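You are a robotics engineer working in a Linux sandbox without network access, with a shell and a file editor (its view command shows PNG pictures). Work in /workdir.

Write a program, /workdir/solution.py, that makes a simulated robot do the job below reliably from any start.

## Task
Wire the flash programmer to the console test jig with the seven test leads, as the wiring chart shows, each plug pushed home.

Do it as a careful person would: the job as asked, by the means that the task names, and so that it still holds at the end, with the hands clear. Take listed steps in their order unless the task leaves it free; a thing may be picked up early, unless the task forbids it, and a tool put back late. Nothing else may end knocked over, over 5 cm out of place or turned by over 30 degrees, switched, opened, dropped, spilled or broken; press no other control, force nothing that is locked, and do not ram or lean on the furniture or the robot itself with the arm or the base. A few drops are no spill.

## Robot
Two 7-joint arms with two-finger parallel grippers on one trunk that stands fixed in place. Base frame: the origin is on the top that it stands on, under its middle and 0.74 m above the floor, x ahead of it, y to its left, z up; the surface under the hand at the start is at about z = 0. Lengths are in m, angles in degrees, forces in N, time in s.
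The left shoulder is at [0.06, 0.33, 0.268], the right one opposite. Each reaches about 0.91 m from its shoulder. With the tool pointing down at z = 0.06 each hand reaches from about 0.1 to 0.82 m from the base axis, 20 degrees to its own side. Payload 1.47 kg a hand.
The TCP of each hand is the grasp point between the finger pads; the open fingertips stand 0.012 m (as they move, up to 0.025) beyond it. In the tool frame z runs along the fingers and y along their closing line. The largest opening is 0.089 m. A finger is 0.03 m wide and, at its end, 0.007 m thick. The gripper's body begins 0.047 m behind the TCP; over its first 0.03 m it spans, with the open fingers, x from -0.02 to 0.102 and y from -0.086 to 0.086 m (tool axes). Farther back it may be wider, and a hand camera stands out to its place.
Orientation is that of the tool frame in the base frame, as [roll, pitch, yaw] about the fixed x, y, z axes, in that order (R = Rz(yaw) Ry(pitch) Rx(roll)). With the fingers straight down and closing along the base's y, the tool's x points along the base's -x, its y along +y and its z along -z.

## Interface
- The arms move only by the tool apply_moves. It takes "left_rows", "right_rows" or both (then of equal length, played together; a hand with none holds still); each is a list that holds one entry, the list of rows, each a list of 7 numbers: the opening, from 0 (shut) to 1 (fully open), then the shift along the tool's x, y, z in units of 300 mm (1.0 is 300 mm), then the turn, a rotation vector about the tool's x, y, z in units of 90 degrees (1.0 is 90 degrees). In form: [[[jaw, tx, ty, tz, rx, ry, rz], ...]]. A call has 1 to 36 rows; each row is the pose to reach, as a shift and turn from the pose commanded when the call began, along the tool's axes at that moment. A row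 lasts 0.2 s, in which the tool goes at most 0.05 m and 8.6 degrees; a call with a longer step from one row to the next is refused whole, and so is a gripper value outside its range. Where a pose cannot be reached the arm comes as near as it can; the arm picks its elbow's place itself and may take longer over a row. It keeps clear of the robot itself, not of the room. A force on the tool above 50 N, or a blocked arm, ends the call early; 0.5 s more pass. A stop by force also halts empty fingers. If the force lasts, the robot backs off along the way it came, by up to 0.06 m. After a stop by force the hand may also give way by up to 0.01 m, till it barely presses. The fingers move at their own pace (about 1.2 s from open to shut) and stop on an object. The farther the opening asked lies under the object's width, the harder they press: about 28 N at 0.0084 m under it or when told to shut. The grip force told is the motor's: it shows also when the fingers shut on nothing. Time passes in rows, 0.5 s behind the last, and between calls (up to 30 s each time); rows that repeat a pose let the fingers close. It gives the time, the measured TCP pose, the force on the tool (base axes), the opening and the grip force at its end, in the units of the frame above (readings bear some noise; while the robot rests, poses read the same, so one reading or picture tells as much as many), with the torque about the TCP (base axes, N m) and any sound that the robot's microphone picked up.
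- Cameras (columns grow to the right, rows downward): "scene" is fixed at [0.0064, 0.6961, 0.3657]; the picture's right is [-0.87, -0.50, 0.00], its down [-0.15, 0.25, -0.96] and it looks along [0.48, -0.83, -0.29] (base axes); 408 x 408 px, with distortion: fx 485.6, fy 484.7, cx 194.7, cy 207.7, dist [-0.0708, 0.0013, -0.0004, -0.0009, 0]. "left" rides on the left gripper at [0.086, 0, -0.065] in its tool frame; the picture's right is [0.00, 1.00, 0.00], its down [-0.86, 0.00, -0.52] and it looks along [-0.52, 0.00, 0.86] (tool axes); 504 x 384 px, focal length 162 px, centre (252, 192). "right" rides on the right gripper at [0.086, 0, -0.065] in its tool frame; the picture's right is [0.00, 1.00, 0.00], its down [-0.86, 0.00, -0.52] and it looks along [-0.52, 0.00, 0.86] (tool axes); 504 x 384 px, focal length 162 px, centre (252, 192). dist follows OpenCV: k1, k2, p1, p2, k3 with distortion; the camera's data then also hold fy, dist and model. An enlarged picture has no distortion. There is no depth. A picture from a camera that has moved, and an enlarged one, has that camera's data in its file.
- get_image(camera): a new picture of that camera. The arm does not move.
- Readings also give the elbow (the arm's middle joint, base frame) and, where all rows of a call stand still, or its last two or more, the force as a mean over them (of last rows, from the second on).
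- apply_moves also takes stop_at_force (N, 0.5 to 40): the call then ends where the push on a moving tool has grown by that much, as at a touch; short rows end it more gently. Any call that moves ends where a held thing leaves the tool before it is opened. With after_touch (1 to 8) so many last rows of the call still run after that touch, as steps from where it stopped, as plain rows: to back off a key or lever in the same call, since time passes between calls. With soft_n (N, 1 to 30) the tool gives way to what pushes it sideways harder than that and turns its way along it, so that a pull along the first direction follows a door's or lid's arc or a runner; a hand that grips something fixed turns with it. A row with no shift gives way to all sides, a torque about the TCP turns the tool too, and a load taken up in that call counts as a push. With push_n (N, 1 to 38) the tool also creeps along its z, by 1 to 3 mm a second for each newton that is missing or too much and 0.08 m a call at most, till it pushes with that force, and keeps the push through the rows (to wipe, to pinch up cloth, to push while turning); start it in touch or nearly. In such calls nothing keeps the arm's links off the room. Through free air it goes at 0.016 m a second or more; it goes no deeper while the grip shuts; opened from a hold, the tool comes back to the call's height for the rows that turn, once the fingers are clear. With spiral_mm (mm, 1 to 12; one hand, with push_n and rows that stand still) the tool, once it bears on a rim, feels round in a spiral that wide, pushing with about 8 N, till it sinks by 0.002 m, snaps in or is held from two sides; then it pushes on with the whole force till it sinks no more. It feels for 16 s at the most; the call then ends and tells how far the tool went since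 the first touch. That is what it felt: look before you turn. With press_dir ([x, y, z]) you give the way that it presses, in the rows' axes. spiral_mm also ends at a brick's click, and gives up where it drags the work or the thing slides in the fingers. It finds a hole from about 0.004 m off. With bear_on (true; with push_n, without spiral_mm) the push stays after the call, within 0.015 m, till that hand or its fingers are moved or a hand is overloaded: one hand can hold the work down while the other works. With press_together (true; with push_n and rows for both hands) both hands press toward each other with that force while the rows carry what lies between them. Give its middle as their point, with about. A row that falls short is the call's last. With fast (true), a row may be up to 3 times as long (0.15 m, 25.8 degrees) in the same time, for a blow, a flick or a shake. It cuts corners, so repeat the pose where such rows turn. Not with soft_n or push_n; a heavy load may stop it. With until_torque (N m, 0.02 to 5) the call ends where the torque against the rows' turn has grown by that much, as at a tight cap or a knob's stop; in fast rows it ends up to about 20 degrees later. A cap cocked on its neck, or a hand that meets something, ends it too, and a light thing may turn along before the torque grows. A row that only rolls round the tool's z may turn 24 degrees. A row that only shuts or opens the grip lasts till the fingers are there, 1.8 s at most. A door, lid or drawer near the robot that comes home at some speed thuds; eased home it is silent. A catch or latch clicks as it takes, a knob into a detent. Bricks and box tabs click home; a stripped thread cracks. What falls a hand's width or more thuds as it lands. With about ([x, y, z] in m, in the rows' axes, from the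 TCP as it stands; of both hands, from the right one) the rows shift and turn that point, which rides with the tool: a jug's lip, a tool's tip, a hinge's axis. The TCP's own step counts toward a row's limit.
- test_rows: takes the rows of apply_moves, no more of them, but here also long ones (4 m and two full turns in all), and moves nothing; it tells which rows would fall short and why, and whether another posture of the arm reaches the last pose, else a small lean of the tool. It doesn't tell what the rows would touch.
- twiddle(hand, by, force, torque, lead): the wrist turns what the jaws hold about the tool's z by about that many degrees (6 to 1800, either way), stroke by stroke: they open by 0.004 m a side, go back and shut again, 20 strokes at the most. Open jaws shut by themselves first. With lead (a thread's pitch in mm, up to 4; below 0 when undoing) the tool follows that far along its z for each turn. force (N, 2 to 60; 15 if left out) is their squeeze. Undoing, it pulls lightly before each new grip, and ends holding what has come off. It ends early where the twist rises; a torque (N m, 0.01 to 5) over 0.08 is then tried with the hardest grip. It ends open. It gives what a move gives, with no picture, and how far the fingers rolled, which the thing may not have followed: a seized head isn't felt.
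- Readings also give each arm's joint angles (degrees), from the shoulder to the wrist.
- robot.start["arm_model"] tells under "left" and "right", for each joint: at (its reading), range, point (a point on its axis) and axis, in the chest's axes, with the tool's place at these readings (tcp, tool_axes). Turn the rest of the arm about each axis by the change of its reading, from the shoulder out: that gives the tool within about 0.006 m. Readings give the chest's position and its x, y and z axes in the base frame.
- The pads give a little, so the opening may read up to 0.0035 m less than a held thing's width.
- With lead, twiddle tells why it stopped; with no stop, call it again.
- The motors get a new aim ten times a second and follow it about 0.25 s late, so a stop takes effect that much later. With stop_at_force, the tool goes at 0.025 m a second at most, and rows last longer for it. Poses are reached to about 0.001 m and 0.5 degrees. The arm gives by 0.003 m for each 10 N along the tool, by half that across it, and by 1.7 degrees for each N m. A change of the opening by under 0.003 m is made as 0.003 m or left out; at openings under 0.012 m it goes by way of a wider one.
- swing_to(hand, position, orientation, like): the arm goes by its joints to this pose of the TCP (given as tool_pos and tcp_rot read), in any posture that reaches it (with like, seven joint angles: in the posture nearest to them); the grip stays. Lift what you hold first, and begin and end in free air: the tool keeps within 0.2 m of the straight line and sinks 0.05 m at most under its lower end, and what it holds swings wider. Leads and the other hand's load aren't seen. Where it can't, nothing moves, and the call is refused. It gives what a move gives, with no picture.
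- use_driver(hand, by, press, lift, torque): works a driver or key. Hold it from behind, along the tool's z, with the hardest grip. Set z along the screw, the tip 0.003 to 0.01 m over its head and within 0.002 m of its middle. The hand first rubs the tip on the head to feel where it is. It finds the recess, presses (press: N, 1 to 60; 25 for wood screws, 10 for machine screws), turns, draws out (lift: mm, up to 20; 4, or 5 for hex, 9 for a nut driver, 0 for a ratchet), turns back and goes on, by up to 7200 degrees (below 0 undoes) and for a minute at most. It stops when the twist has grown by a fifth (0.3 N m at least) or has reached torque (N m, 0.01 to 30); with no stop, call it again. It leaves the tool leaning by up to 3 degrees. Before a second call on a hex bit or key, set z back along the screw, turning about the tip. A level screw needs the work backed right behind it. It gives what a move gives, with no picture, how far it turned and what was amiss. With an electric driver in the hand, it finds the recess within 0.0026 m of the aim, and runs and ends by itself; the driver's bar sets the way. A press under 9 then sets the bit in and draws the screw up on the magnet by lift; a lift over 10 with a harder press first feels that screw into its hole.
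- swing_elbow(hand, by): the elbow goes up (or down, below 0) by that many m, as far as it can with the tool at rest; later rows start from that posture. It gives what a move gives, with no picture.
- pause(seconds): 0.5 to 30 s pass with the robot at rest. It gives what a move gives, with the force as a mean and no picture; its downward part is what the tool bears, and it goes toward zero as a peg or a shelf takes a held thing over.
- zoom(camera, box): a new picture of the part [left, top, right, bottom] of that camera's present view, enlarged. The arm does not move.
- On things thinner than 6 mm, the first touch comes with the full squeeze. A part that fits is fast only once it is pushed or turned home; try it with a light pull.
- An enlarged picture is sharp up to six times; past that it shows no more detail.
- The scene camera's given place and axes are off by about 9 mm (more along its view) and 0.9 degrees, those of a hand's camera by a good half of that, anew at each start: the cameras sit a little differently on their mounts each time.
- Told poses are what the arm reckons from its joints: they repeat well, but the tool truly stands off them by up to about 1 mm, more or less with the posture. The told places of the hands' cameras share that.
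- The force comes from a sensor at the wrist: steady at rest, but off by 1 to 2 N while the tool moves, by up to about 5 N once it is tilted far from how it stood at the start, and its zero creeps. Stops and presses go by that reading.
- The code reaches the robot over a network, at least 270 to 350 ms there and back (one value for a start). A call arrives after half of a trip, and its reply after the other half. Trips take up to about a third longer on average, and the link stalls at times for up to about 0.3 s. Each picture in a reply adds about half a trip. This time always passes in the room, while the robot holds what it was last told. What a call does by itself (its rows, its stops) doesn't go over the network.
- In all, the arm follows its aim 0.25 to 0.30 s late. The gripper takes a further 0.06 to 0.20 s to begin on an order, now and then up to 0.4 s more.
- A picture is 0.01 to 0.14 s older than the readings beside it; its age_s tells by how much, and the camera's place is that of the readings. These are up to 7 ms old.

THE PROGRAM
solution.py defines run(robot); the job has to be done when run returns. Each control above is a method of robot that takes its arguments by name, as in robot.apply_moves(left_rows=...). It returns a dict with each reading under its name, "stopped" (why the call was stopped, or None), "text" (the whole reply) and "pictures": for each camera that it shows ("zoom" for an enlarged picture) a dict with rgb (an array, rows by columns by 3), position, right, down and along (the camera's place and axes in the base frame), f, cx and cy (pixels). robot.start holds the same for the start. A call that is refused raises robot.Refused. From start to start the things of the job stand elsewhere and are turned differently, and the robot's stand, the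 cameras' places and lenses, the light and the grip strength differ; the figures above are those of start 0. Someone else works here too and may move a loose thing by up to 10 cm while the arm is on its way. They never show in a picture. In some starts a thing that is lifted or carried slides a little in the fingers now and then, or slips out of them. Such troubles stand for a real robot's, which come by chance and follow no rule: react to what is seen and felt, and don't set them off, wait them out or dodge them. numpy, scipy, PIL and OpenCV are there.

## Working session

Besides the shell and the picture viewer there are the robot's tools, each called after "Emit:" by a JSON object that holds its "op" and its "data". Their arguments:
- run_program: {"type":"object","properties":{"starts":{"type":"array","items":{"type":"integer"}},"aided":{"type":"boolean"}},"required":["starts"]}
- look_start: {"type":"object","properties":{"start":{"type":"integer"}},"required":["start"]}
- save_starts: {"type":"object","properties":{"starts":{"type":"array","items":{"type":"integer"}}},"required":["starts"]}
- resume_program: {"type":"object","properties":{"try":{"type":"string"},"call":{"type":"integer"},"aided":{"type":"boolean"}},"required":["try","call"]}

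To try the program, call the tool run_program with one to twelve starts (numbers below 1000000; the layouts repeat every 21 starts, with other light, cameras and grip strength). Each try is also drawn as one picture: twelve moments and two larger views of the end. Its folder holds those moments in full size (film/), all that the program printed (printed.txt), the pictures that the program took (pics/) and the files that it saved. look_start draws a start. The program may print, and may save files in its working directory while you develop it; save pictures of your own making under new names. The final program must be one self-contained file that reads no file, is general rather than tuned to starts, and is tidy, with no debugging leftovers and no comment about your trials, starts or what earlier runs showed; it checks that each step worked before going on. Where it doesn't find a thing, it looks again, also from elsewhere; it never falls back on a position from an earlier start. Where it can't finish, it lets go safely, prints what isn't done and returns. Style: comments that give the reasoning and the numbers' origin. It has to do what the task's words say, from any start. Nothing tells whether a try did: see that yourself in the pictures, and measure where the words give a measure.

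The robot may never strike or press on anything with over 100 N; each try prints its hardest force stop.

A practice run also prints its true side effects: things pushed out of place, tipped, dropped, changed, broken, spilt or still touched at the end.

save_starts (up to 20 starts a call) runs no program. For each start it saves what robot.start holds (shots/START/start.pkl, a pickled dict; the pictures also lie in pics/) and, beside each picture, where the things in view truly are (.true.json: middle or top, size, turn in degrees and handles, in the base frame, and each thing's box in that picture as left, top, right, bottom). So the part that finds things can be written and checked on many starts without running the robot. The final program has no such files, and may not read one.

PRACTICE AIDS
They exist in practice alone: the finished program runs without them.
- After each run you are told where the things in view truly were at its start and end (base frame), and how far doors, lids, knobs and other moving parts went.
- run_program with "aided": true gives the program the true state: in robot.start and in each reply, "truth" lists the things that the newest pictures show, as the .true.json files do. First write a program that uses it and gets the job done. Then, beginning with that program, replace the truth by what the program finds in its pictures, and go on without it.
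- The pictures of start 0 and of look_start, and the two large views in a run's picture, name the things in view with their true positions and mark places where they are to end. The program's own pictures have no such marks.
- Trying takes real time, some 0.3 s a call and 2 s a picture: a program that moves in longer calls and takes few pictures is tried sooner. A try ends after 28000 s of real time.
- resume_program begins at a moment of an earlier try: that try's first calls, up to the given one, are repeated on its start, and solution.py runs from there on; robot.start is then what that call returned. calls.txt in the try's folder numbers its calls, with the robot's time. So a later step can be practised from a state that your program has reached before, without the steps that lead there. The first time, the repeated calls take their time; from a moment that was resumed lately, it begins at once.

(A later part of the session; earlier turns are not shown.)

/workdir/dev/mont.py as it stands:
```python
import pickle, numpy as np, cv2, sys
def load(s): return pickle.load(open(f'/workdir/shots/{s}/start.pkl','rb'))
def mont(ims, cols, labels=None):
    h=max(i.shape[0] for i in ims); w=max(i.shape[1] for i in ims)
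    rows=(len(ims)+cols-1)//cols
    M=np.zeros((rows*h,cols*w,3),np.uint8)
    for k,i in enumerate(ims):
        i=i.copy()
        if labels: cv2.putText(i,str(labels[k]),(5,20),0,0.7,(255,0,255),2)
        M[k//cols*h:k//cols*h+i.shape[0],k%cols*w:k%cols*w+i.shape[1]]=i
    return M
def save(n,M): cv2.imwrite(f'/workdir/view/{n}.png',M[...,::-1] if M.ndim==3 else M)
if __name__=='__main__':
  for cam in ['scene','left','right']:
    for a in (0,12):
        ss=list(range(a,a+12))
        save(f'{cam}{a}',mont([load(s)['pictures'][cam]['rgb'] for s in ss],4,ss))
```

```bash
cd /workdir && cat parts/60_job.py
```

```text
# ---------------------------------------------------------------- the job

BOX_NAMES = {"left": "programmer", "right": "jig"}

# Parts of a hand camera's picture that are enlarged: left, top, right, bottom.
WIDE_VIEW = (84, 50, 420, 306)
FACE_VIEW = (126, 96, 378, 288)
CHART_VIEW = (126, 70, 378, 262)
SURVEY_VIEW = (88, 0, 416, 250)
HOVER_VIEW = (168, 100, 336, 228)
SOCKET_VIEW = (126, 140, 378, 332)
HELD_VIEW = (199, 204, 305, 284)

# Heights of the TCP.  At the first two the fingertips clear the boxes, at the third the loose plugs.
HOVER_Z = 0.095
CARRY_Z = 0.087
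DRAG_Z = 0.041

# A plug is held behind its middle, so that its body sticks out 4 mm from the 30 mm wide fingers.
GRIP_BACK = 0.0075
# How far the plug's axis lies beyond the TCP.  The deep grip leaves the fingertips 1.5 mm over the
# bench; the shallow one 4 mm, so that they pass over cables.
DEEP_GRIP = 0.0211
SHALLOW_GRIP = 0.0236
PLUG_OPENING = 0.019        # leaves the fingers room between two plugs in their sockets
CABLE_OPENING = 0.014

# The fingers' and knuckles' outline at PLUG_OPENING, in tool axes.
HAND_OUTLINE = np.array([[x, side * y, z] for x in (-0.016, 0, 0.016) for side in (-1, 1)
                         for y, z in ((0.005, 0.025), (0.0225, 0.0175), (0.026, -0.010), (0.031, -0.019), (0.0365, -0.027))])


@dataclass
class Grasp:
    """How to take a plug; flat says that it lies on the bare bench, so that its place in the hand is known."""
    middle: np.ndarray
    yaw: float
    roll: float
    depth: float
    flat: bool

    @property
    def axes(self):
        return tool_down(self.yaw, 0, self.roll)

    @property
    def tcp(self):
        return self.middle - GRIP_BACK * heading(self.yaw) - self.depth * self.axes[:, 2]


def trail(chain, targets):
    """Where a chain lies after its last point is dragged straight to each target: each link follows the next."""
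    lengths = apart(chain[1:], chain[:-1])
    chains = np.repeat(chain[None], len(targets), axis=0)
    for part in np.linspace(0, 1, 21)[1:]:
        chains[:, -1] = chain[-1] + part * (targets - chain[-1])
        for index in reversed(range(len(lengths))):
            link = chains[:, index] - chains[:, index + 1]
            chains[:, index] = chains[:, index + 1] + lengths[index] * heading(bearing(link))
    return chains


class Job:
    def __init__(self, robot):
        self.robot, self.sounds = robot, []
        self.arms = {hand: Arm(robot, hand, self.sounds) for hand in HANDS}
        self.boxes, self.wiring, self.bench = {}, {}, None
        self.home = set()           # (colour, hand) of the plugs that are in
        self.failures = []          # where grips have gone wrong

    # ---- getting to know the scene

    def park(self, arm):
        """Rise clear of everything, to where the hand's camera overlooks its half of the bench."""
        if arm.position[2] < 0.135:
            arm.move(Leg(at_height(arm.position, 0.14), step=0.025))
        arm.swing(np.array([0.375, arm.side * 0.24, 0.29]), tool_down(0, -16))

    def calibrate(self, arm, first_look):
        """Find this hand's box, and look at its rings from several sides to correct the camera's mount."""
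        arm.travel(Leg(first_look, tool_down(0, 20), 0.0, rest=1))
        view = arm.look(WIDE_VIEW)
        box, sightings = find_box(view, BOX_NAMES[arm.hand])
        shots = [(view.picture, sightings)]
        box.pose, mount, scatter = fit_mount(box, arm.mount, shots)
        for yaw, pitch, back, z in ((0, 22, 0.03, 0.105), (0, 0, 0, 0.10), (45, 10, 0, 0.11), (-12, 12, 0.04, 0.14)):
            yaw *= arm.side
            arm.travel(Leg(at_height(box.pose, z) - back * heading(yaw), tool_down(yaw, pitch), rest=1))
            picture = arm.look(FACE_VIEW).picture
            shots.append((picture, box.sight_rings(View(picture, mount))))
            if len(shots[-1][1]) < 4:
                raise Trouble(f"the {box.name}'s sockets are not where they seemed to be")
            box.pose, mount, scatter = fit_mount(box, mount, shots)
        note('CAL', arm.hand, box.pose, mount, scatter)
        if scatter > 1.2:       # a good fit leaves under 0.6 pixels
            raise Trouble(f"the views of the {box.name} do not agree")
        box.memorise([View(picture, mount) for picture, _ in shots])
        self.boxes[arm.hand], arm.mount = box, mount

    def look_at_chart(self, arm, offset):
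        """The chart leans behind the gap between the boxes."""
        arm.travel(Leg(at_height(self.boxes["left"].pose, 0) + offset, tool_down(0, 28), rest=1))
        self.wiring = read_chart(arm.look(CHART_VIEW), self.boxes)

    def prepare(self):
        def from_several_places(step, arm, places):
            for place in places:
                try:
                    return step(arm, np.array(place))
                except Trouble as trouble:
                    print(f"Looking again: {trouble}")
                    last = trouble
            raise last

        for arm in self.arms.values():
            self.park(arm)
        for hand in ("right", "left"):
            arm = self.arms[hand]
            from_several_places(self.calibrate, arm, [(x, arm.side * y, 0.16) for x, y in (
                (0.36, 0.135), (0.33, 0.09), (0.40, 0.2), (0.28, 0.13), (0.43, 0.05), (0.36, 0.27))])
            if hand == "left":
                from_several_places(self.look_at_chart, arm, [(0.05, -0.10, 0.28), (0.02, -0.13, 0.29), (0.02, -0.06, 0.30),
                                                              (-0.03, -0.18, 0.30), (0.09, -0.02, 0.31)])
            self.park(arm)

    def seat(self, colour, hand):
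        """The middle and yaw of a plug that is home."""
        box = self.boxes[hand]
        return box.socket(self.wiring[colour][hand]) - BODY_HALF_LENGTH * box.inward, box.yaw

    def survey(self):
        """Look over the bench from both parked hands."""
        views = [self.arms[hand].look(SURVEY_VIEW) for hand in HANDS]
        for hand, view in zip(HANDS, views):
            self.boxes[hand].follow(view)
        self.bench = Bench(views, self.boxes, np.array([0.26, -0.02, 0]), 0.26, 0.48)
        dump(self)

    # ---- planning

    def room(self, points):
        """Whether sets of points (the last axis but one) keep off the boxes, their plugs and the robot's feet."""
        free = np.ones(points.shape[:-1], bool)
        for box in self.boxes.values():
            free &= (box.distance(points) > 0.002) | (points[..., 2] > BOX_TOP + 0.003)
        for middle, yaw in (self.seat(*plug) for plug in self.home):
            for back in (0, 0.015, 0.03):
                free &= (apart(points, middle - back * heading(yaw)) > 0.012) | (points[..., 2] > SOCKET_Z + 0.01)
        for foot, radius in ROBOT_FEET:
            free &= apart(points, foot) > radius + 0.01
        return free.all(-1)

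    def failed_at(self, point):
        return sum(apart(point, place) < 0.012 for place in self.failures)

    def plug_grasp(self, arm, bench, colour, middle, yaw):
        """The way to take a plug where it lies, or None."""
        clearance = bench.clearance(colour, np.array([middle + PIN_TIP * heading(yaw), middle - 0.045 * heading(yaw)]))

        def gap(back, front, half_width):
            return bench.at(clearance, patch(middle, yaw, back, front, half_width, 0.001)).min()

        thick = ndimage.minimum_filter(clearance == 0, 7).astype(np.float32)
        crowded = bench.at(thick, patch(middle, yaw, -0.026, 0.012, 0.022)).max() > 0
        covered = gap(-0.02, 0.008, 0.001) == 0
        depth = DEEP_GRIP if gap(-0.024, 0.009, 0.017) > 0 else SHALLOW_GRIP
        flat = gap(-0.016, 0.012, 0.007) > 0
        if not (covered or crowded):
            for roll in (0, 10, -10):       # leaning the hand away gets it nearer to a box
                grasp = Grasp(middle, yaw, roll, SHALLOW_GRIP if roll else depth, flat)
                if arm.reach(grasp.tcp) > 0 and self.room(grasp.tcp + HAND_OUTLINE @ grasp.axes.T):
                    return grasp
        note('   no grasp', colour, middle, 'covered', covered, 'crowded', crowded, 'reach', arm.reach(middle))
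        return None

    def places(self, arm, colour, cable):
        """A grid of places to which a hand may bring a lead that has this much cable up to its other end."""
        points = self.bench.points[::10, ::10].reshape(-1, 3)
        good = (arm.reach(points) > 0.005) & (np.abs(points[:, 1]) < 0.4)
        for hand, box in self.boxes.items():
            good &= (box.distance(points) > 0.075) & (points[:, 0] < box.pose[0])
            if (colour, hand) in self.home:
                good &= apart(points, self.seat(colour, hand)[0]) < cable - 0.03
        return points[good]

    def rate_places(self, arm, clearance, middles, yaws):
        """How well plugs would lie at these poses for a hand to take them; 1 is the best."""
        rating = np.minimum(self.bench.at(clearance, patch(middles, yaws, -0.024, 0.016, 0, 0.008)).min(-1) / 0.02, 1)
        rating -= 30 * np.maximum(0.025 - arm.reach(middles), 0)
        for box in self.boxes.values():
            rating -= 30 * np.maximum(0.07 - box.distance(middles), 0)
        return rating

    def plan_draw(self, end, taker):
        """Where to pinch a cable and drag it, for its plug to come to lie well for the hand taker.

        Returns (arm, point, yaw, target), or None.
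        """
        bench, plans = self.bench, []
        clearance = bench.clearance(end.colour, end.path)
        for index in range(9, LEAD_LINKS - 20, 3):
            point, yaw = end.path[index], bearing(end.path[index - 2] - end.path[index + 2])
            arm = max(self.arms.values(), key=lambda arm: min(arm.reach(point), 0.01) + 0.001 * (arm is taker))
            gap = bench.at(clearance, patch(point, yaw, -0.017, 0.017, 0)).min()
            shown = bench.at(bench.shares[end.colour], end.path[index - 2:index + 3]).min()
            hand = at_height(point, FINGERTIP) + HAND_OUTLINE @ tool_down(yaw).T
            targets = self.places(arm, end.colour, (LEAD_LINKS - index) * LINK)
            # A cable can be pulled, but hardly pushed.
            targets = targets[(apart(targets, point) > 0.04) & (np.abs(wrap(bearing(point - targets) - yaw)) < 95)
                              & (arm.reach((targets + point) / 2) > 0)]
            if arm.reach(point) < 0 or gap < 0.005 or shown < 0.2 or not self.room(hand) or not len(targets):
                continue
            chains = trail(end.path[np.r_[0, 6:index + 1:3]], targets)
            ratings = (self.rate_places(taker, clearance, chains[:, 0], bearing(chains[:, 0] - chains[:, 1]))
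                       + 2 * min(gap / 0.016, 1) - 2 * apart(targets, point) - 2 * index * LINK - self.failed_at(point))
            plans.append((ratings.max(), (arm, point, yaw, targets[ratings.argmax()])))
            note('   plan', index, gap, ratings.max(), targets[ratings.argmax()], chains[ratings.argmax(), 0])
        return max(plans, key=lambda plan: plan[0])[1] if plans else None

    def loose_leads(self):
        """For each unfinished lead its (end, hand) pairs.  Leads near the boxes come first, before others hang over them."""
        leads = []
        for colour in COLOURS:
            hands = [hand for hand in HANDS if (colour, hand) not in self.home]
            if hands:
                ends = self.bench.loose_ends(colour, [self.seat(colour, hand) for hand in HANDS if hand not in hands])
                leads.append(list(zip(sorted(ends, key=lambda end: -end.position[1]), hands)))
        return sorted((sorted(lead, key=lambda pair: -pair[0].position[0]) for lead in leads if lead),
                      key=lambda lead: -lead[0][0].position[0])

    def choose(self):
        """The next step, as (method, arguments), or None."""
        for lead in self.loose_leads():
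            for end, hand in lead:
                if end.seen and self.failed_at(end.position) < 2:
                    grasp = self.plug_grasp(self.arms[hand], self.bench, end.colour, end.position, end.yaw)
                    if grasp:
                        return self.connect, (self.arms[hand], end.position, grasp, end.colour)
            for end, hand in lead:
                plan = self.plan_draw(end, self.arms[hand])
                if plan:
                    return self.draw, (*plan, end.colour)
        return None

    # ---- handling

    def hover(self, arm, point, yaw, opening):
        """A close look at a point of the bench, with the hand ready to come down on it."""
        legs = arm.way_to(at_height(point + 0.008 * heading(yaw), HOVER_Z), yaw)
        legs[1].opening = opening
        arm.travel(*legs[1:])
        return Bench([arm.look(HOVER_VIEW)], self.boxes, point, 0.08, 0.08)

    def lower(self, arm, position, axes=None):
        """Come straight down, slowly enough to stop at whatever is in the way."""
        arm.move(Leg(at_height(position, arm.position[2] - 0.005), axes), Leg(position, step=0.005, rest=1), stop_at_force=8)
        if np.linalg.norm(arm.position - position) > 0.0035:
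            raise Trouble(f"the {arm.hand} hand met something on its way down")

    def grip(self, arm, least, most):
        arm.move(Leg(opening=0.0, rest=2), loaded=True)
        if not least < arm.width < most:
            raise Trouble(f"the {arm.hand} fingers shut to {arm.width * 1000:.1f} mm")

    def let_go(self, arm):
        """Take the load off, open and rise."""
        arm.move(Leg(arm.position, arm.axes, rest=1), Leg(opening=PLUG_OPENING, rest=1),
                 Leg(arm.position + 0.02 * UP, step=0.01), Leg(at_height(arm.position, max(arm.position[2], 0.14))),
                 loaded=True)

    def draw(self, arm, point, yaw, target, colour):
        """Pinch a cable and drag it, so that its plug comes out into the open."""
        # The fingers grip as well either way round; the wrist has the most play with the camera inboard.
        flip = 180 * (abs(wrap(yaw - arm.side * 110)) > 90)
        close = self.hover(arm, point, yaw + flip, CABLE_OPENING)
        strength, point, yaw = close.fit_cable(colour, point, yaw + flip)
        note('cable', strength, point, yaw)
        if strength < 0.3:
            raise Trouble(f"the {colour} cable is no longer there")
        point = close.views[0].on_level(close.views[0].project(point), CABLE_RADIUS)
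        self.lower(arm, at_height(point, FINGERTIP), tool_down(yaw))
        self.grip(arm, 0.001, 0.005)
        last_yaw = arm.side * np.clip(arm.side * (arm.unwrapped(yaw, point) + wrap(bearing(point - target) + flip - yaw)), 0, 240)
        arm.travel(*arm.way_to(at_height(target, DRAG_Z), last_yaw, step=0.015), Leg(at_height(target, DRAG_Z - 0.006)))
        self.let_go(arm)

    def pick(self, arm, grasp, colour):
        close = self.hover(arm, grasp.middle, grasp.yaw, PLUG_OPENING)
        plugs = [plug for plug in close.plugs(colour) if apart(plug[1], grasp.middle) < 0.015]
        note('hover', plugs)
        if not plugs:
            raise Trouble(f"the {colour} plug is no longer there")
        # The survey, which has traced the cable, is the surer about which end is the pin.
        turn = (plugs[0][2] - grasp.yaw + 90) % 180 - 90
        grasp.middle, grasp.yaw = close.fit_plug(colour, plugs[0][1], grasp.yaw + turn)
        note('fit', grasp.middle, grasp.yaw)
        self.lower(arm, grasp.tcp, grasp.axes)
        self.grip(arm, 0.0095, 0.0122)

    def put_down(self, arm, colour, depth):
        """Lay the held plug on a bare spot near by."""
        clearance = self.bench.clearance(colour, np.array([arm.position, arm.position + 0.04 * arm.axes[:, 0]]))
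        places = self.places(arm, colour, CABLE_LENGTH)
        yaws = arm.side * np.arange(30.0, 151, 15)[:, None]
        turns = np.abs(wrap(yaws - bearing(-arm.axes[:, 0])))
        ratings = self.rate_places(arm, clearance, places, yaws) - 3 * apart(places, arm.position) - turns / 600
        turn, place = np.unravel_index(ratings.argmax(), ratings.shape)
        spot = Grasp(places[place], yaws[turn, 0], 0, depth, True)
        note('put down', spot, ratings.max())
        arm.travel(*arm.way_to(at_height(spot.tcp, CARRY_Z), spot.yaw, step=0.02), Leg(spot.tcp + 0.02 * UP, step=0.02))
        arm.move(Leg(spot.tcp + 0.001 * UP, step=0.005), stop_at_force=5)
        self.let_go(arm)

    def connect(self, arm, middle, grasp, colour):
        """Take a plug and push it home.  One that lies askew on other leads is first laid down flat."""
        self.pick(arm, grasp, colour)
        arm.look(HELD_VIEW)
        if grasp.flat and self.insert(arm, self.wiring[colour][arm.hand], grasp.depth):
            self.home.add((colour, arm.hand))
            self.let_go(arm)
        else:
            self.put_down(arm, colour, grasp.depth)

    def insert(self, arm, index, depth):
        """Bring the held plug to its socket and push it in; False if it is still in the hand and out."""
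        box = self.boxes[arm.hand]

        def tcp(pin_in, rise=0.0):
            return box.socket(index) + (pin_in - PIN_TIP - GRIP_BACK) * box.inward + (depth + rise) * UP

        arm.travel(*arm.way_to(at_height(tcp(-0.012), CARRY_Z), box.yaw, step=0.02))
        box.refine(arm.look(SOCKET_VIEW))
        self.lower(arm, tcp(-0.007, 0.001), tool_down(box.yaw))
        arm.look(HELD_VIEW)
        for rise in (0.001, 0.0035, -0.0015, 0.006):
            arm.move(Leg(tcp(-0.004, rise), step=0.005), Leg(tcp(0.0085, rise), step=0.002, rest=2), stop_at_force=9)
            pin_in = (arm.position - tcp(0)) @ box.inward
            note('entry', rise, pin_in, (arm.position - tcp(0)) @ box.rightward, (arm.position - tcp(0))[2], arm.force)
            if pin_in > 0.004:
                break
            arm.look(HELD_VIEW)
            arm.move(Leg(tcp(-0.005, rise), step=0.005), loaded=True)
        else:
            return False
        line = arm.position - pin_in * box.inward
        for beyond, down in ((0.0175, 0.003), (0.020, 0.0045), (0.0225, 0.006)):
            arm.move(Leg(line + beyond * box.inward - down * UP, step=0.002, rest=2), loaded=True)
            note('push', beyond, (arm.position - tcp(0)) @ box.inward, arm.force, arm.heard)
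            if "snap" in arm.heard:
                arm.look(HELD_VIEW)
                return True
        arm.look(HELD_VIEW)
        arm.move(Leg(arm.position, step=0.005), Leg(line - 0.012 * box.inward, step=0.004), loaded=True)
        return False

    def inspect(self, arm):
        box = self.boxes[arm.hand]
        arm.travel(Leg(at_height(box.pose, 0.12) + 0.01 * box.inward, tool_down(0), rest=1))
        arm.look(FACE_VIEW)
        self.park(arm)

    def work(self):
        self.prepare()
        for _ in range(45):
            if len(self.home) == 2 * len(COLOURS):
                break
            self.survey()
            step = self.choose()
            if step is None:
                break
            method, arguments = step
            arm, place = arguments[:2]
            note('STEP', method.__name__, arm.hand, arguments[1:])
            try:
                method(*arguments)
            except (Trouble, self.robot.Refused) as trouble:
                print(f"Trying again: {trouble}")
                self.failures.append(place)
                self.let_go(arm)
            self.park(arm)
        for arm in self.arms.values():
            self.inspect(arm)
        self.survey()


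def run(robot):
    job = Job(robot)
    try:
        job.work()
    except (Trouble, robot.Refused) as trouble:
        print(f"Stopped: {trouble}")
    missing = [f"{colour} in the {BOX_NAMES[hand]}" for colour in COLOURS for hand in HANDS if (colour, hand) not in job.home]
    print(f"Not done: {', '.join(missing)}" if missing else "All fourteen plugs are home.")
```

```bash
cd /workdir && cat dev/t2.py; cat dev/rec.py; cat build.sh; cat lg.sh
```

```text
def run(robot):
    j=Job(robot); j.prepare(); j.survey()
    key=int(np.argmin([abs(robot.start['left_tool_pos'][0]-x)+abs(robot.start['left_tool_pos'][1]-y) for x,y in KEYS]))
    hand,mode=[('right',0),('left',0),('right',1),('left',1),('right',2),('left',2)][key]
    arm=j.arms[hand]; box=j.boxes[hand]
    opts=[(e,j.plug_grasp(arm,j.bench,e.colour,e.position,e.yaw)) for lead in j.loose_leads() for e,h in lead if h==hand and e.seen]
    opts=[(e,g) for e,g in opts if g and g.flat and not g.roll]
    for e,g in opts:
        if e.colour in ('black','white'):
            note('HOV',e.colour,g.middle,g.yaw); j.hover(arm,g.middle,g.yaw,PLUG_OPENING)
    e,g=[o for o in opts if o[0].colour in HUES][0]
    j.pick(arm,g,e.colour); note('MODE',hand,mode,g)
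    for index in (0,6,3,1,5):
        def tcp(pin_in, rise=0.0):
            return box.socket(index) + (pin_in - PIN_TIP - GRIP_BACK) * box.inward + (g.depth + rise) * UP
        arm.travel(*arm.way_to(at_height(tcp(-0.012), CARRY_Z), box.yaw, step=0.02))
        box.refine(arm.look(SOCKET_VIEW))
        j.lower(arm, tcp(-0.005, 0.0007), tool_down(box.yaw))
        arm.move(Leg(tcp(0.0085, 0.001), step=0.002, rest=2), stop_at_force=9)
        def rep(t): note('R',index,t,'in %.1f'%((arm.position - tcp(0)) @ box.inward*1000),'lat %.1f'%((arm.position - tcp(0)) @ box.rightward*1000),'z %.1f'%((arm.position - tcp(0))[2]*1000),'aim',(arm.aim[0]-arm.position)*1000,'F',arm.force,arm.heard,arm.stopped or '')
        rep('entry')
        if (arm.position - tcp(0)) @ box.inward<0.004: break
        line=arm.position-((arm.position - tcp(0)) @ box.inward)*box.inward
        if mode in (0,2):
            aim=arm.aim[0]
            for k in range(8):
                aim=aim+0.0015*box.inward+np.clip((arm.force[2]+1.2-(0 if mode==0 else 3))/2300,-0.002,0.002)*UP
                arm.move(Leg(aim,rest=2),loaded=True); rep(k)
                if 'snap' in arm.heard: break
        else:
            arm.move(Leg(line+0.019*box.inward+0.002*UP,rest=2),loaded=True); rep('brisk')
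        here=arm.position
        arm.move(Leg(here,rest=1),Leg(here-0.006*box.inward-0.0025*UP,step=0.01),Leg(here-0.025*box.inward,step=0.02),loaded=True); rep('out')
        arm.look(HELD_VIEW)
    arm.travel(*arm.way_to(at_height(tcp(-0.012), CARRY_Z), box.yaw, step=0.02))
    box.refine(arm.look(SOCKET_VIEW))
KEYS= [(0.3641, 0.1437), (0.4433, 0.132), (0.5387, 0.0855), (0.374, 0.1164), (0.3811, 0.0897), (0.3696, 0.1286)]


# ---- development recorder (not part of the final program)
import time as _time, builtins as _b
_log = open('log.txt', 'w')
np.set_printoptions(precision=4, suppress=True, linewidth=200)
def note(*a):
    _log.write(' '.join(('%.4f' % x if isinstance(x, (float, np.floating)) else str(x)) for x in a) + '\n'); _log.flush()
def print(*a):
    note('PRINT', *a)
    if str(a[0]).startswith(('Not', 'All')): _b.print(*a)
class _Rec:
    def __init__(s, r): s._r = r; s.start = r.start; s.Refused = r.Refused; s.n = 0; s.pics = 0; s.t0 = _time.time(); s.cpu = _time.process_time()
    def __getattr__(s, name):
        f = getattr(s._r, name)
        def g(**kw):
            c = _time.process_time() - s.cpu
            try: r = f(**kw)
            except s._r.Refused as e:
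                note('  REFUSED', name, str(e)[:300]); raise
            s.n += 1; s.cpu = _time.process_time()
            if name in ('zoom', 'get_image'):
                note(f'  #{s.n} pic {s.pics} {kw["camera"]} {kw.get("box")} cpu {c:.1f}'); s.pics += 1
            elif 'time' in r:
                h = kw.get('hand') or ('left' if 'left_rows' in kw else 'right')
                ex = [l for l in r['text'].split('\n') if not l.startswith(('left_', 'right_', 'chest', 'time', 'left joints', 'right joints', 'stops so'))]
                note(f'  #{s.n} {name[:5]} {h[0]} t={r["time"]} real={_time.time()-s.t0:.0f} cpu {c:.1f}', r[h+'_tool_pos'], r[h+'_tcp_rot'], 'F', r.get(h+'_mean force', r[h+'_wrist_force']), 'w', r[h+'_grip_width'], 'el', r[h+'_elbow'][1], 'j7', r[h+'_joint angles'][6], [e[:110] for e in ex] or '')
            return r
        return g
_run = run
def run(robot):
    try: _run(_Rec(robot))
    except BaseException:
        import traceback; note(traceback.format_exc()); raise
_dumps = []
def dump(job):
    import pickle
    if not _dumps:
        pickle.dump(({h: a.mount for h, a in job.arms.items()}, {h: (b.pose, b.labels, b.top) for h, b in job.boxes.items()}), open('cal.pkl', 'wb'))
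    _dumps.append(dict(pic=job.robot.pics - 2, poses={h: b.pose.copy() for h, b in job.boxes.items()}, home=set(job.home), failures=list(job.failures), wiring=job.wiring))
    pickle.dump(_dumps, open('surveys.pkl', 'wb'))
    note('SURVEY', len(_dumps) - 1, 'home', len(job.home))
#!/bin/sh
cd /workdir && cat parts/*.py dev/rec.py > solution.py && python -m py_compile solution.py && echo built
#!/bin/sh
# compact log
grep -v "^  #\|cand\|plan\|^follow\|^chart\|^SURVEY\|^hover\|^CAL" runs/$1/log.txt | sed 's/np.float64//g; s/np.float32//g; s/array//g; s/\([0-9]\.[0-9]\{4\}\)[0-9]*/\1/g; s/  */ /g; s/np\.//g; s/, 0.0055//g' | cut -c1-${2:-150}
```

```bash
cd /workdir && cat parts/30_box.py parts/40_chart.py
```

```text
# ---------------------------------------------------------------- boxes

# Brightness of a socket against the distance from its middle (mm): a bright ring on the
# dark programmer, a black one on the cream jig, each round a dark hole.
RING_RADII = [0, 2.0, 2.2, 3.6, 3.8, 6.9, 7.1]
RING_SHADES = {"programmer": [0, 0, 0.5, 0.5, 1, 1, 0.15], "jig": [0.1, 0.1, 0.6, 0.6, 0, 0, 1]}
FACE_STEP = 0.00025         # pixel size of a rectified front face
TOP_STEP = 0.001            # and of a rectified top
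LABEL_RISE = 0.0148         # a socket's name stands this far over it


def ring_template(name, step, half=0.0085):
    offsets = span(half, step) * 1000
    shades = np.interp(np.hypot(*np.meshgrid(offsets, offsets)), RING_RADII, RING_SHADES[name])
    return cv2.GaussianBlur(shades.astype(np.float32), (0, 0), 1.5)


class Box:
    """The programmer or the jig.  pose is x, y of its middle socket and the yaw in which plugs go in."""

    def __init__(self, name, pose):
        self.name, self.pose = name, np.array(pose, float)
        self.labels, self.top = [], None

    @property
    def yaw(self):
        return self.pose[2]

    @property
    def inward(self):
        return heading(self.yaw)

    @property
    def rightward(self):
        return heading(self.yaw - 90)

    def socket(self, index):
        """The mouth of a socket, counted from the left."""
        return at_height(self.pose, SOCKET_Z) + (index - SOCKETS // 2) * SOCKET_PITCH * self.rightward

    def distance(self, points):
        """From points to the box, as seen from above."""
        offsets = points - at_height(self.pose, 0) - self.inward * BOX_DEPTH / 2
        return np.hypot(np.maximum(np.abs(offsets @ self.inward) - BOX_DEPTH / 2, 0),
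                        np.maximum(np.abs(offsets @ self.rightward) - BOX_HALF_LENGTH, 0))

    def face(self, middle, half_width, half_height):
        return lattice(middle, self.rightward, -UP, span(half_width, FACE_STEP), span(half_height, FACE_STEP))

    def top_strip(self, margin=0.0):
        """The front of the top, which repeats the sockets' names in large letters."""
        return lattice(at_height(self.pose, BOX_TOP) + 0.010 * self.inward, self.rightward, -self.inward,
                       span(0.106 + margin, TOP_STEP), span(0.010 + margin, TOP_STEP))

    def memorise(self, views):
        """Keep the looks of the lettering.  Plugs never hide it, so the box can be found again by it."""
        def merged(points):
            patches = [np.where(view.shows(points), view.grey(points), np.nan) for view in views
                       if view.shows(points).mean() > 0.7]
            # Leaning to the brighter pictures drops the black fingers, which hide a part in some.
            ranked = np.sort(np.nan_to_num([patch / np.nanmedian(patch) for patch in patches]), axis=0)
            return ranked[-2].astype(np.float32)

        self.labels = [merged(self.face(self.socket(index) + LABEL_RISE * UP, 0.013, 0.006))
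                       for index in range(SOCKETS)]
        self.top = merged(self.top_strip())

    def spot(self, view, middle, template, reach):
        """Search the face round a point for a template: the score, and the point where it lies."""
        half_height, half_width = (np.array(template.shape) - 1) / 2 * FACE_STEP + reach
        score, (right, down) = best_match(view.grey(self.face(middle, half_width, half_height)), template)
        return score, middle + (right * self.rightward - down * UP) * FACE_STEP

    def sight(self, view, templates, rise, reach=0.012):
        """(socket, height over it, pixel) for each socket whose template is in plain view."""
        found = [(index, *self.spot(view, self.socket(index) + rise * UP, template, reach))
                 for index, template in enumerate(templates)]
        return [(index, rise, view.project(point)) for index, score, point in found if score > 0.8]

    def sight_rings(self, view, reach=0.012):
        return self.sight(view, [ring_template(self.name, FACE_STEP)] * SOCKETS, 0.0, reach)

    def misses(self, view, sightings):
        """How far, in pixels, the sightings lie from where this pose puts them."""
        points = np.array([self.socket(index) + rise * UP for index, rise, _ in sightings])
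        return view.project(points) - np.array([pixel for _, _, pixel in sightings])

    def follow(self, view):
        """Find the box again, roughly, in a view from high up; it may have been moved by a hand's width."""
        def lettering(image):
            return cv2.GaussianBlur(image, (0, 0), 1) - cv2.GaussianBlur(image, (0, 0), 4)

        def search(turn, reach):
            trial = Box(self.name, self.pose + [0, 0, turn])
            points = trial.top_strip(reach)
            # What the fingers hide counts for next to nothing.
            weights = np.where(view.behind_fingers(points), np.float32(0.05), np.float32(1))
            score, (right, down) = best_match(lettering(view.grey(points)) * weights, lettering(self.top)[3:-3])
            trial.pose[:2] += (right * trial.rightward - down * trial.inward)[:2] * TOP_STEP
            return score, trial.pose

        # Small shifts are left to the close views, which are the more exact.
        note('follow', self.name, search(0, 0.005)[0])
        stayed, _ = search(0, 0.005)
        if stayed < 0.6:
            score, pose = max((search(turn, 0.13) for turn in np.arange(-30, 31, 1.5)), key=lambda entry: entry[0])
            note('MOVED?', self.name, score, pose - self.pose)
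            if score > max(0.55, stayed + 0.1):
                self.pose = pose

    def refine(self, view):
        """Fit the pose to the empty sockets and to the names over the sockets in a close view."""
        # The jig's numbers are narrow; cut to size, more of them show beside the fingers.
        labels = [label[:, 28:-28] if self.name == "jig" else label for label in self.labels]
        sightings = self.sight(view, labels, LABEL_RISE) + self.sight_rings(view)

        def misses(pose):       # the last entry holds the yaw where few sockets show
            return np.r_[Box(self.name, pose).misses(view, sightings).ravel(), 0.3 * (pose[2] - self.yaw)]

        while len(sightings) >= 2:
            fit = least_squares(misses, self.pose, x_scale=[1e-3, 1e-3, 0.3])
            errors = np.linalg.norm(fit.fun[:-1].reshape(-1, 2), axis=1)
            note('refine', self.name, fit.x - self.pose, len(errors), errors.max())
            if errors.max() < 2:
                self.pose = fit.x
                return
            del sightings[errors.argmax()]
        raise Trouble(f"the {self.name} is not where it was")


def find_box(view, name):
    """Find a row of seven sockets anywhere in a picture: the box, and the sightings of its rings.

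    The picture is laid on upright planes at several distances, where rings come out round; as
    their height is known, each ring found gives a place on the bench.
    """
    step, rings = 0.0006, []
    template = ring_template(name, step)
    for x in np.arange(0.10, 0.38, 0.015) + view.position[0]:
        plane = lattice(np.array([x, view.position[1], SOCKET_Z]), heading(-90), -UP, span(0.33, step), span(0.02, step))
        scores = cv2.matchTemplate(view.grey(plane), template, cv2.TM_CCOEFF_NORMED)
        for row, column in np.argwhere((scores > 0.55) & (scores == ndimage.maximum_filter(scores, 15))):
            point = plane[row + len(template) // 2, column + len(template) // 2]
            rings.append((scores[row, column], view.on_level(view.project(point), SOCKET_Z)))
    kept = []
    for score, point in sorted(rings, key=lambda ring: -ring[0]):
        if all(np.linalg.norm(point - other) > 0.006 for _, other in kept):
            kept.append((score, point))
    scores, points = np.array([score for score, _ in kept]), np.array([point for _, point in kept])
    best_score, best = 0.7, None
    for left in points:
        for right in points:
            yaw = wrap(bearing(right - left) + 90)
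            # Before the camera is corrected the row's length may be off by a tenth and more.
            if abs(yaw) < 35 and abs(np.linalg.norm(right - left) / (SOCKETS - 1) / SOCKET_PITCH - 1) < 0.15:
                near = np.linalg.norm(np.linspace(left, right, SOCKETS)[:, None] - points, axis=2) < 0.003
                row = (near * scores).max(1)
                if row.min() > 0 and row.mean() > best_score:
                    best_score, best = row.mean(), points[(near * scores).argmax(1)]
    if best is None:
        raise Trouble(f"the {name} was not found")
    box = Box(name, [*best.mean(0)[:2], wrap(bearing(best[-1] - best[0]) + 90)])
    return box, [(index, 0.0, pixel) for index, pixel in enumerate(view.project(best))]


def fit_mount(box, mount, shots):
    """Fit the box's pose and the camera's mount to the rings of several (picture, sightings).

    Returns both and the scatter in pixels.  A weak pull towards the told mount, which is good to
    some 5 mm and 0.01 rad, settles what few pictures leave open.
    """
    def misses(values):
        trial = Box(box.name, values[:3])
        parts = [trial.misses(View(picture, values[3:]), sightings).ravel() for picture, sightings in shots]
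        return np.concatenate(parts + [values[3:6] / 0.008, values[6:] / 0.012])

    fit = least_squares(misses, np.r_[box.pose, mount], loss="soft_l1", x_scale=[1e-3, 1e-3, 0.3] + [2e-3] * 6)
    return fit.x[:3], fit.x[3:], np.percentile(np.abs(fit.fun[:-6]), 85)



# ---------------------------------------------------------------- chart

def nearest_hue(hue):
    """For each pixel the index of the nearest of the leads' hues."""
    return np.argmin([np.abs(wrap(hue - known)) for known in HUES.values()], axis=0)


def find_bars(rgb):
    """The two ends, in pixels, of each coloured bar of the chart."""
    paper = np.median(rgb[rgb.min(2) > np.percentile(rgb.min(2), 60)], axis=0)
    hue, saturation, value = cv2.split(cv2.cvtColor((rgb / paper).astype(np.float32), cv2.COLOR_RGB2HSV))
    bars = {}
    for index, colour in enumerate(HUES):
        mask = (nearest_hue(hue) == index) & (saturation > 0.35) & (value > 0.25)
        mask = ndimage.binary_closing(ndimage.binary_opening(mask, np.ones((5, 5))), np.ones((1, 121)))
        blobs, count = ndimage.label(mask)
        if not count:
            raise Trouble(f"the chart's {colour} bar was not found")
        rows, columns = np.nonzero(blobs == np.bincount(blobs.ravel())[1:].argmax() + 1)
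        line = np.polyfit(columns, rows, 1)
        # The hand cameras see the chart upside down, so its left end has the larger column.
        bars[colour] = np.array([[column, np.polyval(line, column)] for column in (columns.max(), columns.min())])
    return bars


def word_shape(ink):
    """A word (bright on dark), cut to its outline and scaled to one size for comparing."""
    ink = ink - np.median(ink)
    blobs, _ = ndimage.label(ink > 0.45 * np.percentile(ink, 99.5))
    rim = np.r_[0, blobs[0], blobs[-1], blobs[:, 0], blobs[:, -1]]
    rows, columns = np.nonzero(~np.isin(blobs, rim))
    if len(rows) < 20:
        return np.zeros(40 * 20)
    shape = cv2.resize(ink[rows.min():rows.max() + 1, columns.min():columns.max() + 1], (40, 20))
    shape = cv2.GaussianBlur(shape, (0, 0), 1.2).ravel()
    return (shape - shape.mean()) / np.linalg.norm(shape - shape.mean())


def read_chart(view, boxes):
    """The wiring, as {colour: {hand: socket}}.

    Each row of the chart has a socket's name, a bar in the lead's colour and a socket's number.
    The words are read by comparing them with those on the boxes, which are in the same type.
    """
    bars = find_bars(view.rgb)
    order = sorted(bars, key=lambda colour: -bars[colour][:, 1].mean())
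    gaps = -np.diff([bars[colour][:, 1].mean() for colour in order])
    slots = np.r_[0, np.cumsum(np.round(gaps / max(gaps.min(), 1)))].astype(int)
    # Chart coordinates: a bar runs from 0 to 1, and rows lie 1 apart.
    to_picture, _ = cv2.findHomography(np.array([[end, slot] for slot in slots for end in (0.0, 1.0)]),
                                       np.vstack([bars[colour] for colour in order]))

    def cell(slot, left, right):
        points = np.dstack(np.meshgrid(np.arange(left, right, 0.003), slot + span(0.5, 0.025)))
        pixels = cv2.perspectiveTransform(points, to_picture).astype(np.float32)
        return cv2.remap(view.rgb, pixels, None, cv2.INTER_LINEAR, borderMode=cv2.BORDER_REPLICATE).mean(2)

    columns = {"left": (-0.34, -0.02), "right": (1.04, 1.26)}
    names = {hand: np.array([word_shape(label if box.name == "programmer" else -label) for label in box.labels])
             for hand, box in boxes.items()}
    best_fit, wiring = 0.5, None
    # The black and the white row may lie above, between or below the coloured ones.
    for first in range(slots[-1] - SOCKETS + 1, 1):
        rows = range(first, first + SOCKETS)
        plain = sorted(set(rows) - set(slots), key=lambda slot: np.median(cell(slot, 0, 1)[12:-12]))
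        colours = dict(zip([*slots, *plain], [*order, "black", "white"]))
        sockets, fit = {}, 1.0
        for hand in HANDS:
            likeness = np.array([word_shape(-cell(slot, *columns[hand])) for slot in rows]) @ names[hand].T
            pairs = linear_sum_assignment(likeness, maximize=True)
            sockets[hand], fit = pairs[1], min(fit, likeness[pairs].min())
            note('chart', first, hand, likeness[pairs], np.sort(likeness, 1)[:, -2])
        if fit > best_fit:
            best_fit = fit
            wiring = {colours[slot]: {hand: int(sockets[hand][slot - first]) for hand in HANDS} for slot in rows}
    if wiring is None:
        raise Trouble("the chart could not be read")
    return wiring
```

```bash
cd /workdir && cat parts/50_bench.py; cat dev/h.py
```

```text
# ---------------------------------------------------------------- leads

# The spread between a lead's brightest and darkest channel, as a part of the bench's brightness.
CHROMAS = {"red": 0.7, "orange": 0.8, "yellow": 0.85, "green": 0.36, "blue": 0.5}
LINK = 0.006                # spacing of the points of a traced lead
LEAD_LINKS = round((CABLE_LENGTH - 2 * CONE_END) / LINK)
MAP_STEP = 0.001
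# Corners of a plug's body and of the cone behind it; the body's edges are rounded off a little.
PLUG_PARTS = [np.array([[x, y * half, z * half] for x, half in ends for y in (-1, 1) for z in (-1, 1)])
              for ends in ([(BODY_HALF_LENGTH, 0.0052), (-BODY_HALF_LENGTH, 0.0052)],
                           [(-BODY_HALF_LENGTH, 0.004), (CONE_END, 0.0024)])]


def bare_bench(rgb, visible, close):
    """The colour of the bench under a top view, and where things much bulkier than a plug lie on it.

    Leads are thin, so the median of a window is the bare bench there, with its light and shade.
    """
    filled = np.where(visible[..., None], rgb, np.median(rgb[visible][::7], axis=0).astype(np.uint8))
    if close:       # the hand's own shadow would pass for a bulky thing
        return cv2.medianBlur(rgb, 41).astype(np.float32) + 1, np.zeros_like(visible)
    coarse = cv2.resize(cv2.medianBlur(filled[::4, ::4].copy(), 33), rgb.shape[1::-1])
    ratio = (filled + np.float32(1)) / (coarse + np.float32(1))
    _, saturation, value = cv2.split(cv2.cvtColor(ratio, cv2.COLOR_RGB2HSV))
    unlike = ((saturation > 0.2) | (value < 0.6) | (value > 1.2)).astype(np.uint8)
    unlike = cv2.morphologyEx(unlike, cv2.MORPH_CLOSE, np.ones((3, 3)))
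    cores, _ = ndimage.label(ndimage.uniform_filter(unlike.astype(np.float32), 35) > 0.8)
    bulky = (cores > 0) & (np.bincount(cores.ravel())[cores] > 100)
    bulky = ndimage.maximum_filter(bulky, 39)
    filled[bulky] = coarse[bulky]
    return cv2.medianBlur(filled, 45).astype(np.float32) + 1, bulky


def colour_shares(rgb, bench):
    """How much of each pixel each lead's colour fills, from 0 to 1.

    Dividing by the bench's colour takes out the light, soft shadows and the camera's colour cast.
    """
    ratio = (rgb + np.float32(1)) / bench
    hue, saturation, value = cv2.split(cv2.cvtColor(ratio, cv2.COLOR_RGB2HSV))
    tint = np.clip((saturation - 0.1) / 0.12, 0, 1)
    nearest = nearest_hue(hue)
    shares = {colour: (nearest == index) * (np.abs(wrap(hue - known)) < 25) * tint * saturation * value / CHROMAS[colour]
              for index, (colour, known) in enumerate(HUES.items())}
    plain = np.clip((0.2 - saturation * value) / 0.1, 0, 1)
    shares["black"] = plain * (0.85 - value) / 0.45
    # White is 1.4 times as bright as the bench, unless the camera saturates first.
    shares["white"] = plain * (ratio.min(2) - 1.04) / np.clip(250 / bench.max(2) - 1.04, 0.15, 0.36)
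    return {colour: np.clip(share, 0, 1).astype(np.float32) for colour, share in shares.items()}


def patch(position, yaw, back, front, half_width, step=0.002):
    """Points of a rectangle that lies along yaw, for one pose or many; the points are the last axis but one."""
    along, across = (grid.reshape(-1, 1) for grid in np.meshgrid(np.arange(back, front + 1e-6, step), span(half_width, step)))
    return position[..., None, :] + along * heading(yaw)[..., None, :] + across * heading(yaw + 90)[..., None, :]


@dataclass
class End:
    """A loose end of a lead.  path runs from its plug's middle along the lead; yaw is where the pin points."""
    colour: str
    path: np.ndarray
    yaw: float
    seen: bool

    @property
    def position(self):
        return self.path[0]


class Bench:
    """A part of the bench as seen from above, laid out from pictures: rows run along x, columns along y."""

    def __init__(self, views, boxes, middle, half_depth, half_width):
        self.views, self.boxes = views, boxes
        self.points = lattice(at_height(middle, PLUG_HALF_WIDTH), heading(90), heading(0),
                              span(half_width, MAP_STEP), span(half_depth, MAP_STEP))
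        self.shares = {colour: np.zeros(self.points.shape[:2], np.float32) for colour in COLOURS}
        self.bulky = np.zeros(self.points.shape[:2], bool)
        nearest = np.full(self.points.shape[:2], np.inf)
        for view in views:
            rgb, visible = view.sample(self.points), self.open_to(view)
            bench, bulky = bare_bench(rgb, visible, close=view.position[2] < 0.2)
            distance = np.where(visible, apart(self.points, view.position), np.inf)
            for colour, share in colour_shares(rgb, bench).items():
                self.shares[colour] = np.where(distance < nearest, share * ~bulky, self.shares[colour])
            self.bulky = np.where(distance < nearest, bulky, self.bulky)
            nearest = np.minimum(nearest, distance)

    def open_to(self, view):
        """Where the picture shows the bench itself, not a box, what stands behind the boxes, or the robot."""
        clear = view.shows(self.points) & ~view.behind_fingers(self.points)
        for foot, radius in ROBOT_FEET:
            clear &= apart(self.points, foot) > radius
        for box in self.boxes.values():
            clear &= self.points[..., 0] < box.pose[0] + BOX_DEPTH
            clear &= box.distance(self.points - 0.02 * box.inward) > 0.018      # the deep shade at its ends
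            for height in (0, BOX_TOP):
                clear &= box.distance(self.points + (view.position - self.points) * height / view.position[2]) > 0.002
        return clear

    def at(self, image, points):
        """An image of the map's size, read at points."""
        cells = (points - self.points[0, 0]) / MAP_STEP
        return ndimage.map_coordinates(image, [cells[..., 0], cells[..., 1]], order=1)

    def plugs(self, colour):
        """(score, middle, yaw) of what looks like a loose plug of this colour, the best first."""
        share = self.shares[colour]
        thick = ndimage.uniform_filter(share, 9)
        near = ndimage.maximum_filter(share, 5)
        yaws = np.arange(0.0, 360, 6)[:, None]
        found = []
        for cell in np.argwhere((thick > 0.45) & (ndimage.gaussian_filter(share, 4) ==
                                                  ndimage.maximum_filter(ndimage.gaussian_filter(share, 4), 15))):
            middles = patch(self.points[tuple(cell)], yaws[:, 0], -0.010, 0.010, 0.002)

            def mean(image, back, front, half_width, aside=0.0):
                return self.at(image, patch(middles + aside * heading(yaws + 90), yaws, back, front, half_width)).mean(-1)

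            # A body with bare flanks and front, a cone behind it and then the cable.
            scores = (mean(share, -0.011, 0.011, 0.004) - mean(share, 0.015, 0.021, 0.006) / 2
                      - mean(share, -0.012, 0.012, 0, 0.010) / 2 - mean(share, -0.012, 0.012, 0, -0.010) / 2
                      + (mean(share, -0.020, -0.014, 0.002) + mean(near, -0.045, -0.027, 0) - 2) / 4)
            best = np.unravel_index(scores.argmax(), scores.shape)
            found.append((scores[best], middles[best], yaws[best[0], 0]))
        kept = []
        for entry in sorted(found, key=lambda entry: -entry[0]):
            if entry[0] > 0.25 and all(apart(entry[1], other[1]) > 0.011 for other in kept):
                kept.append(entry)
        return kept

    def trace(self, colour, start, yaw):
        """Follow a cable from the middle of its plug: the points, and how clearly it shows at each.

        A beam search keeps many ways open, so it bridges the stretches that other leads hide.
        """
        ridge = np.clip(2 * (self.shares[colour] - ndimage.uniform_filter(self.shares[colour], 15)), 0, 1)
        ridge = ndimage.gaussian_filter(ridge, 0.7)
        turns = np.array([0.0, -6, 6, -15, 15, -28, 28])
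        paths = (start - np.arange(4)[:, None] * LINK * heading(yaw))[None]
        ways, totals = np.array([yaw + 180.0]), np.zeros(1)
        while paths.shape[1] <= LEAD_LINKS:
            new_ways = ways[:, None] + turns
            steps = LINK * heading(new_ways)
            ends = paths[:, -1:] + steps
            new_totals = (totals[:, None] + self.at(ridge, ends) + self.at(ridge, ends - steps / 2)
                          - (turns / 30) ** 2).ravel()
            order = np.argsort(-new_totals)
            states = np.round(np.column_stack([ends.reshape(-1, 3)[:, :2] / 0.002, new_ways.ravel() / 12]))[order]
            chosen = order[np.sort(np.unique(states @ [1e6, 1e3, 1], return_index=True)[1])[:120]]
            paths = np.concatenate([paths[chosen // len(turns)], ends.reshape(-1, 1, 3)[chosen]], axis=1)
            ways, totals = new_ways.ravel()[chosen], new_totals[chosen]
        return paths[0], self.at(self.shares[colour], paths[0])

    def loose_ends(self, colour, plugged):
        """The loose ends of a lead; plugged lists (middle, yaw) of those of its plugs that sit in a socket."""
        plugs, rated = self.plugs(colour)[:7], []
        for score, middle, yaw in plugs:
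            path, strength = self.trace(colour, middle, yaw)
            shown = np.mean(strength[4:40] > 0.25)
            # A true plug has a cable that leads away from it, best of all to the other plug.
            meets = any(apart(path[-1], other[-2]) < 0.05 < apart(middle, other[-2]) for other in plugs + plugged)
            note('   cand', colour, score, middle, yaw, shown, meets)
            if shown > 0.4 and apart(path[:40][strength[:40] > 0.25], middle).max() > 0.09:
                rated.append((score + shown / 2 + meets / 2, End(colour, path, yaw, True)))
        ends = [end for _, end in sorted(rated, key=lambda entry: -entry[0])][:2 - len(plugged)]
        if len(ends) + len(plugged) == 1:
            ends.append(self.far_end(colour, *(plugged[0] if plugged else (ends[0].position, ends[0].yaw))))
        return ends

    def far_end(self, colour, middle, yaw):
        """The end whose plug is hidden, traced from the other one; past the last that shows it runs straight on."""
        view = min(self.views, key=lambda view: apart(view.position, middle))
        path, _ = self.trace(colour, view.on_level(view.project(middle), PLUG_HALF_WIDTH), yaw)
        return End(colour, path[::-1], bearing(path[-1] - path[-3]), False)

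    def fit_plug(self, colour, middle, yaw):
        """Refine a plug's middle and yaw by laying its outline, as this camera sees it, over its colour."""
        view, share, fine = self.views[0], self.shares[colour], 4
        window = lattice(view.on_level(view.project(middle), PLUG_HALF_WIDTH), heading(90), heading(0),
                         span(0.036, MAP_STEP / fine), span(0.036, MAP_STEP / fine))
        gain = self.at(share, window) - 0.4

        def loss(change):
            mask = np.zeros(gain.shape, np.uint8)
            axes = Rotation.from_euler("z", yaw + 3 * change[2], degrees=True)
            for part in PLUG_PARTS:
                seen = view.on_level(view.project(middle + at_height(change, 0) / 1000 + axes.apply(part)), PLUG_HALF_WIDTH)
                corners = np.round((seen - window[0, 0])[:, 1::-1] / MAP_STEP * fine * 16).astype(np.int32)
                cv2.fillConvexPoly(mask, cv2.convexHull(corners), 255, cv2.LINE_AA, 4)
            return -np.sum(mask * gain)

        simplex = np.vstack([np.zeros(3), 2 * np.eye(3)])
        change = minimize(loss, np.zeros(3), method="Nelder-Mead", options={"initial_simplex": simplex, "maxfev": 150}).x
        return middle + at_height(change, 0) / 1000, yaw + 3 * change[2]

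    def fit_cable(self, colour, point, yaw):
        """The nearest straight stretch of cable as long as a finger is wide: strength, middle and yaw."""
        yaws = yaw + span(30, 3)[:, None]
        middles = point + span(0.012, 0.0005)[:, None] * heading(yaw + 90)
        scores = self.at(ndimage.gaussian_filter(self.shares[colour], 1), patch(middles, yaws, -0.015, 0.015, 0)).mean(-1)
        turn, shift = np.unravel_index(scores.argmax(), scores.shape)
        return scores.max(), middles[shift], yaws[turn, 0]

    def clearance(self, colour, own):
        """A map of the distance to the nearest other thing; near the points own, that colour does not count."""
        mine = np.zeros(self.points.shape[:2], np.uint8)
        cells = np.round((own - self.points[0, 0])[:, 1::-1] / MAP_STEP).astype(np.int32)
        cv2.polylines(mine, [cells], False, 1, 22)
        taken = self.bulky.copy()
        for other, share in self.shares.items():
            blobs, _ = ndimage.label(share > 0.4, np.ones((3, 3)))
            if other in HUES:
                taken |= (blobs > 0) & ~((other == colour) & (mine > 0))
            else:
                # Shadows and glints keep close to the lead; another lead also shows farther off.
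                reach = np.bincount(blobs[mine == 0], minlength=blobs.max() + 1)
                taken |= (blobs > 0) & (reach[blobs] > 25) & ~((other == colour) & (mine > 0))
        return ndimage.distance_transform_edt(~taken) * MAP_STEP

import sys,glob,json,pickle,os,re,time
sys.path.insert(0,'/workdir/dev')
from mont import mont,save
import numpy as np, cv2
np.set_printoptions(precision=4,suppress=True,linewidth=200)
def note(*a):
    if os.environ.get('NOTE'): print(*a)
for _f in sorted(glob.glob('/workdir/parts/*.py')): exec(compile(open(_f).read(),_f,'exec'))
def L(run,n): return pickle.load(open(f'/workdir/runs/{run}/{n}.pkl','rb'))
def picfiles(run): return sorted([f for f in glob.glob(f'/workdir/runs/{run}/pics/*.png') if not os.path.basename(f).startswith('000_')],key=lambda f:int(os.path.basename(f).split('_')[0]))
def P(run,k):
    f=picfiles(run)[k]; d=json.load(open(f[:-4]+'.json')); d['rgb']=np.ascontiguousarray(cv2.imread(f)[...,::-1]); return d
def arr(s): return np.array([float(x) for x in s.replace(',',' ').split()])
def cal(run):
    out={}
    for l in open(f'/workdir/runs/{run}/log.txt'):
        if l.startswith('CAL'):
            a=re.findall(r'\[([^\]]*)\]',l); out[l.split()[1]]=(arr(a[0]),arr(a[1]))
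    return out
def loadcal(r):
    M,B=L(r,'cal'); boxes={}
    for h,n in (('left','programmer'),('right','jig')):
        b=Box(n,B[h][0]); b.labels,b.top=B[h][1:]; boxes[h]=b
    return M,boxes
RGB=dict(red=(255,0,0),orange=(255,140,0),yellow=(255,255,0),green=(0,200,0),blue=(0,80,255),black=(0,0,0),white=(255,255,255))
def drawbench(b,ends,raw=False,flip=True):
    im=np.full(b.points.shape,128.)
    for c in COLOURS: im+=b.shares[c][...,None]*(np.array(RGB[c])-128)
    im=np.clip(im,0,255).astype(np.uint8)
    if raw:
        im=b.views[0].sample(b.points)
        if len(b.views)>1: im=np.where(b.points[...,1:2]>0,im,b.views[1].sample(b.points))
        im=np.ascontiguousarray(im)
    px=lambda p: tuple(int(x) for x in np.round((p-b.points[0,0])[1::-1]/MAP_STEP))
    for e in ends:
        for p in e.path[:45:2]: cv2.circle(im,px(p),1,(255,0,255),-1)
        cv2.circle(im,px(e.position),14,(255,0,255) if e.seen else (0,255,255),1); cv2.line(im,px(e.position),px(e.position+0.035*heading(e.yaw)),(0,255,255),1)
    return np.ascontiguousarray(im[::-1,::-1]) if flip else im
def dump(job): pass
WIRING={'black': {'left': 0, 'right': 2}, 'red': {'left': 1, 'right': 0}, 'orange': {'left': 2, 'right': 4}, 'yellow': {'left': 3, 'right': 1}, 'green': {'left': 4, 'right': 6}, 'blue': {'left': 5, 'right': 3}, 'white': {'left': 6, 'right': 5}}
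class Fake:
    start=pickle.load(open('/workdir/shots/0/start.pkl','rb'))
    class Refused(Exception): pass
def mkjob(r,k=None,pic=11):
    j=Job(Fake); M,j.boxes=loadcal(r); j.wiring=WIRING
    for h in HANDS: j.arms[h].mount=M[h]
    if k is not None:
        d=L(r,'surveys')[k]; pic=d['pic']; j.home=d['home']; j.failures=d['failures']
        for h in HANDS: j.boxes[h].pose=d['poses'][h]
    j.bench=Bench([View(P(r,pic),M['left']),View(P(r,pic+1),M['right'])],j.boxes,np.array([0.26,-0.02,0]),0.26,0.48)
    return j
def pics_of(run,box):
    return [(int(l.split()[2]),l.split()[3]) for l in open(f'/workdir/runs/{run}/log.txt') if ' pic ' in l and str(list(box)) in l]
```

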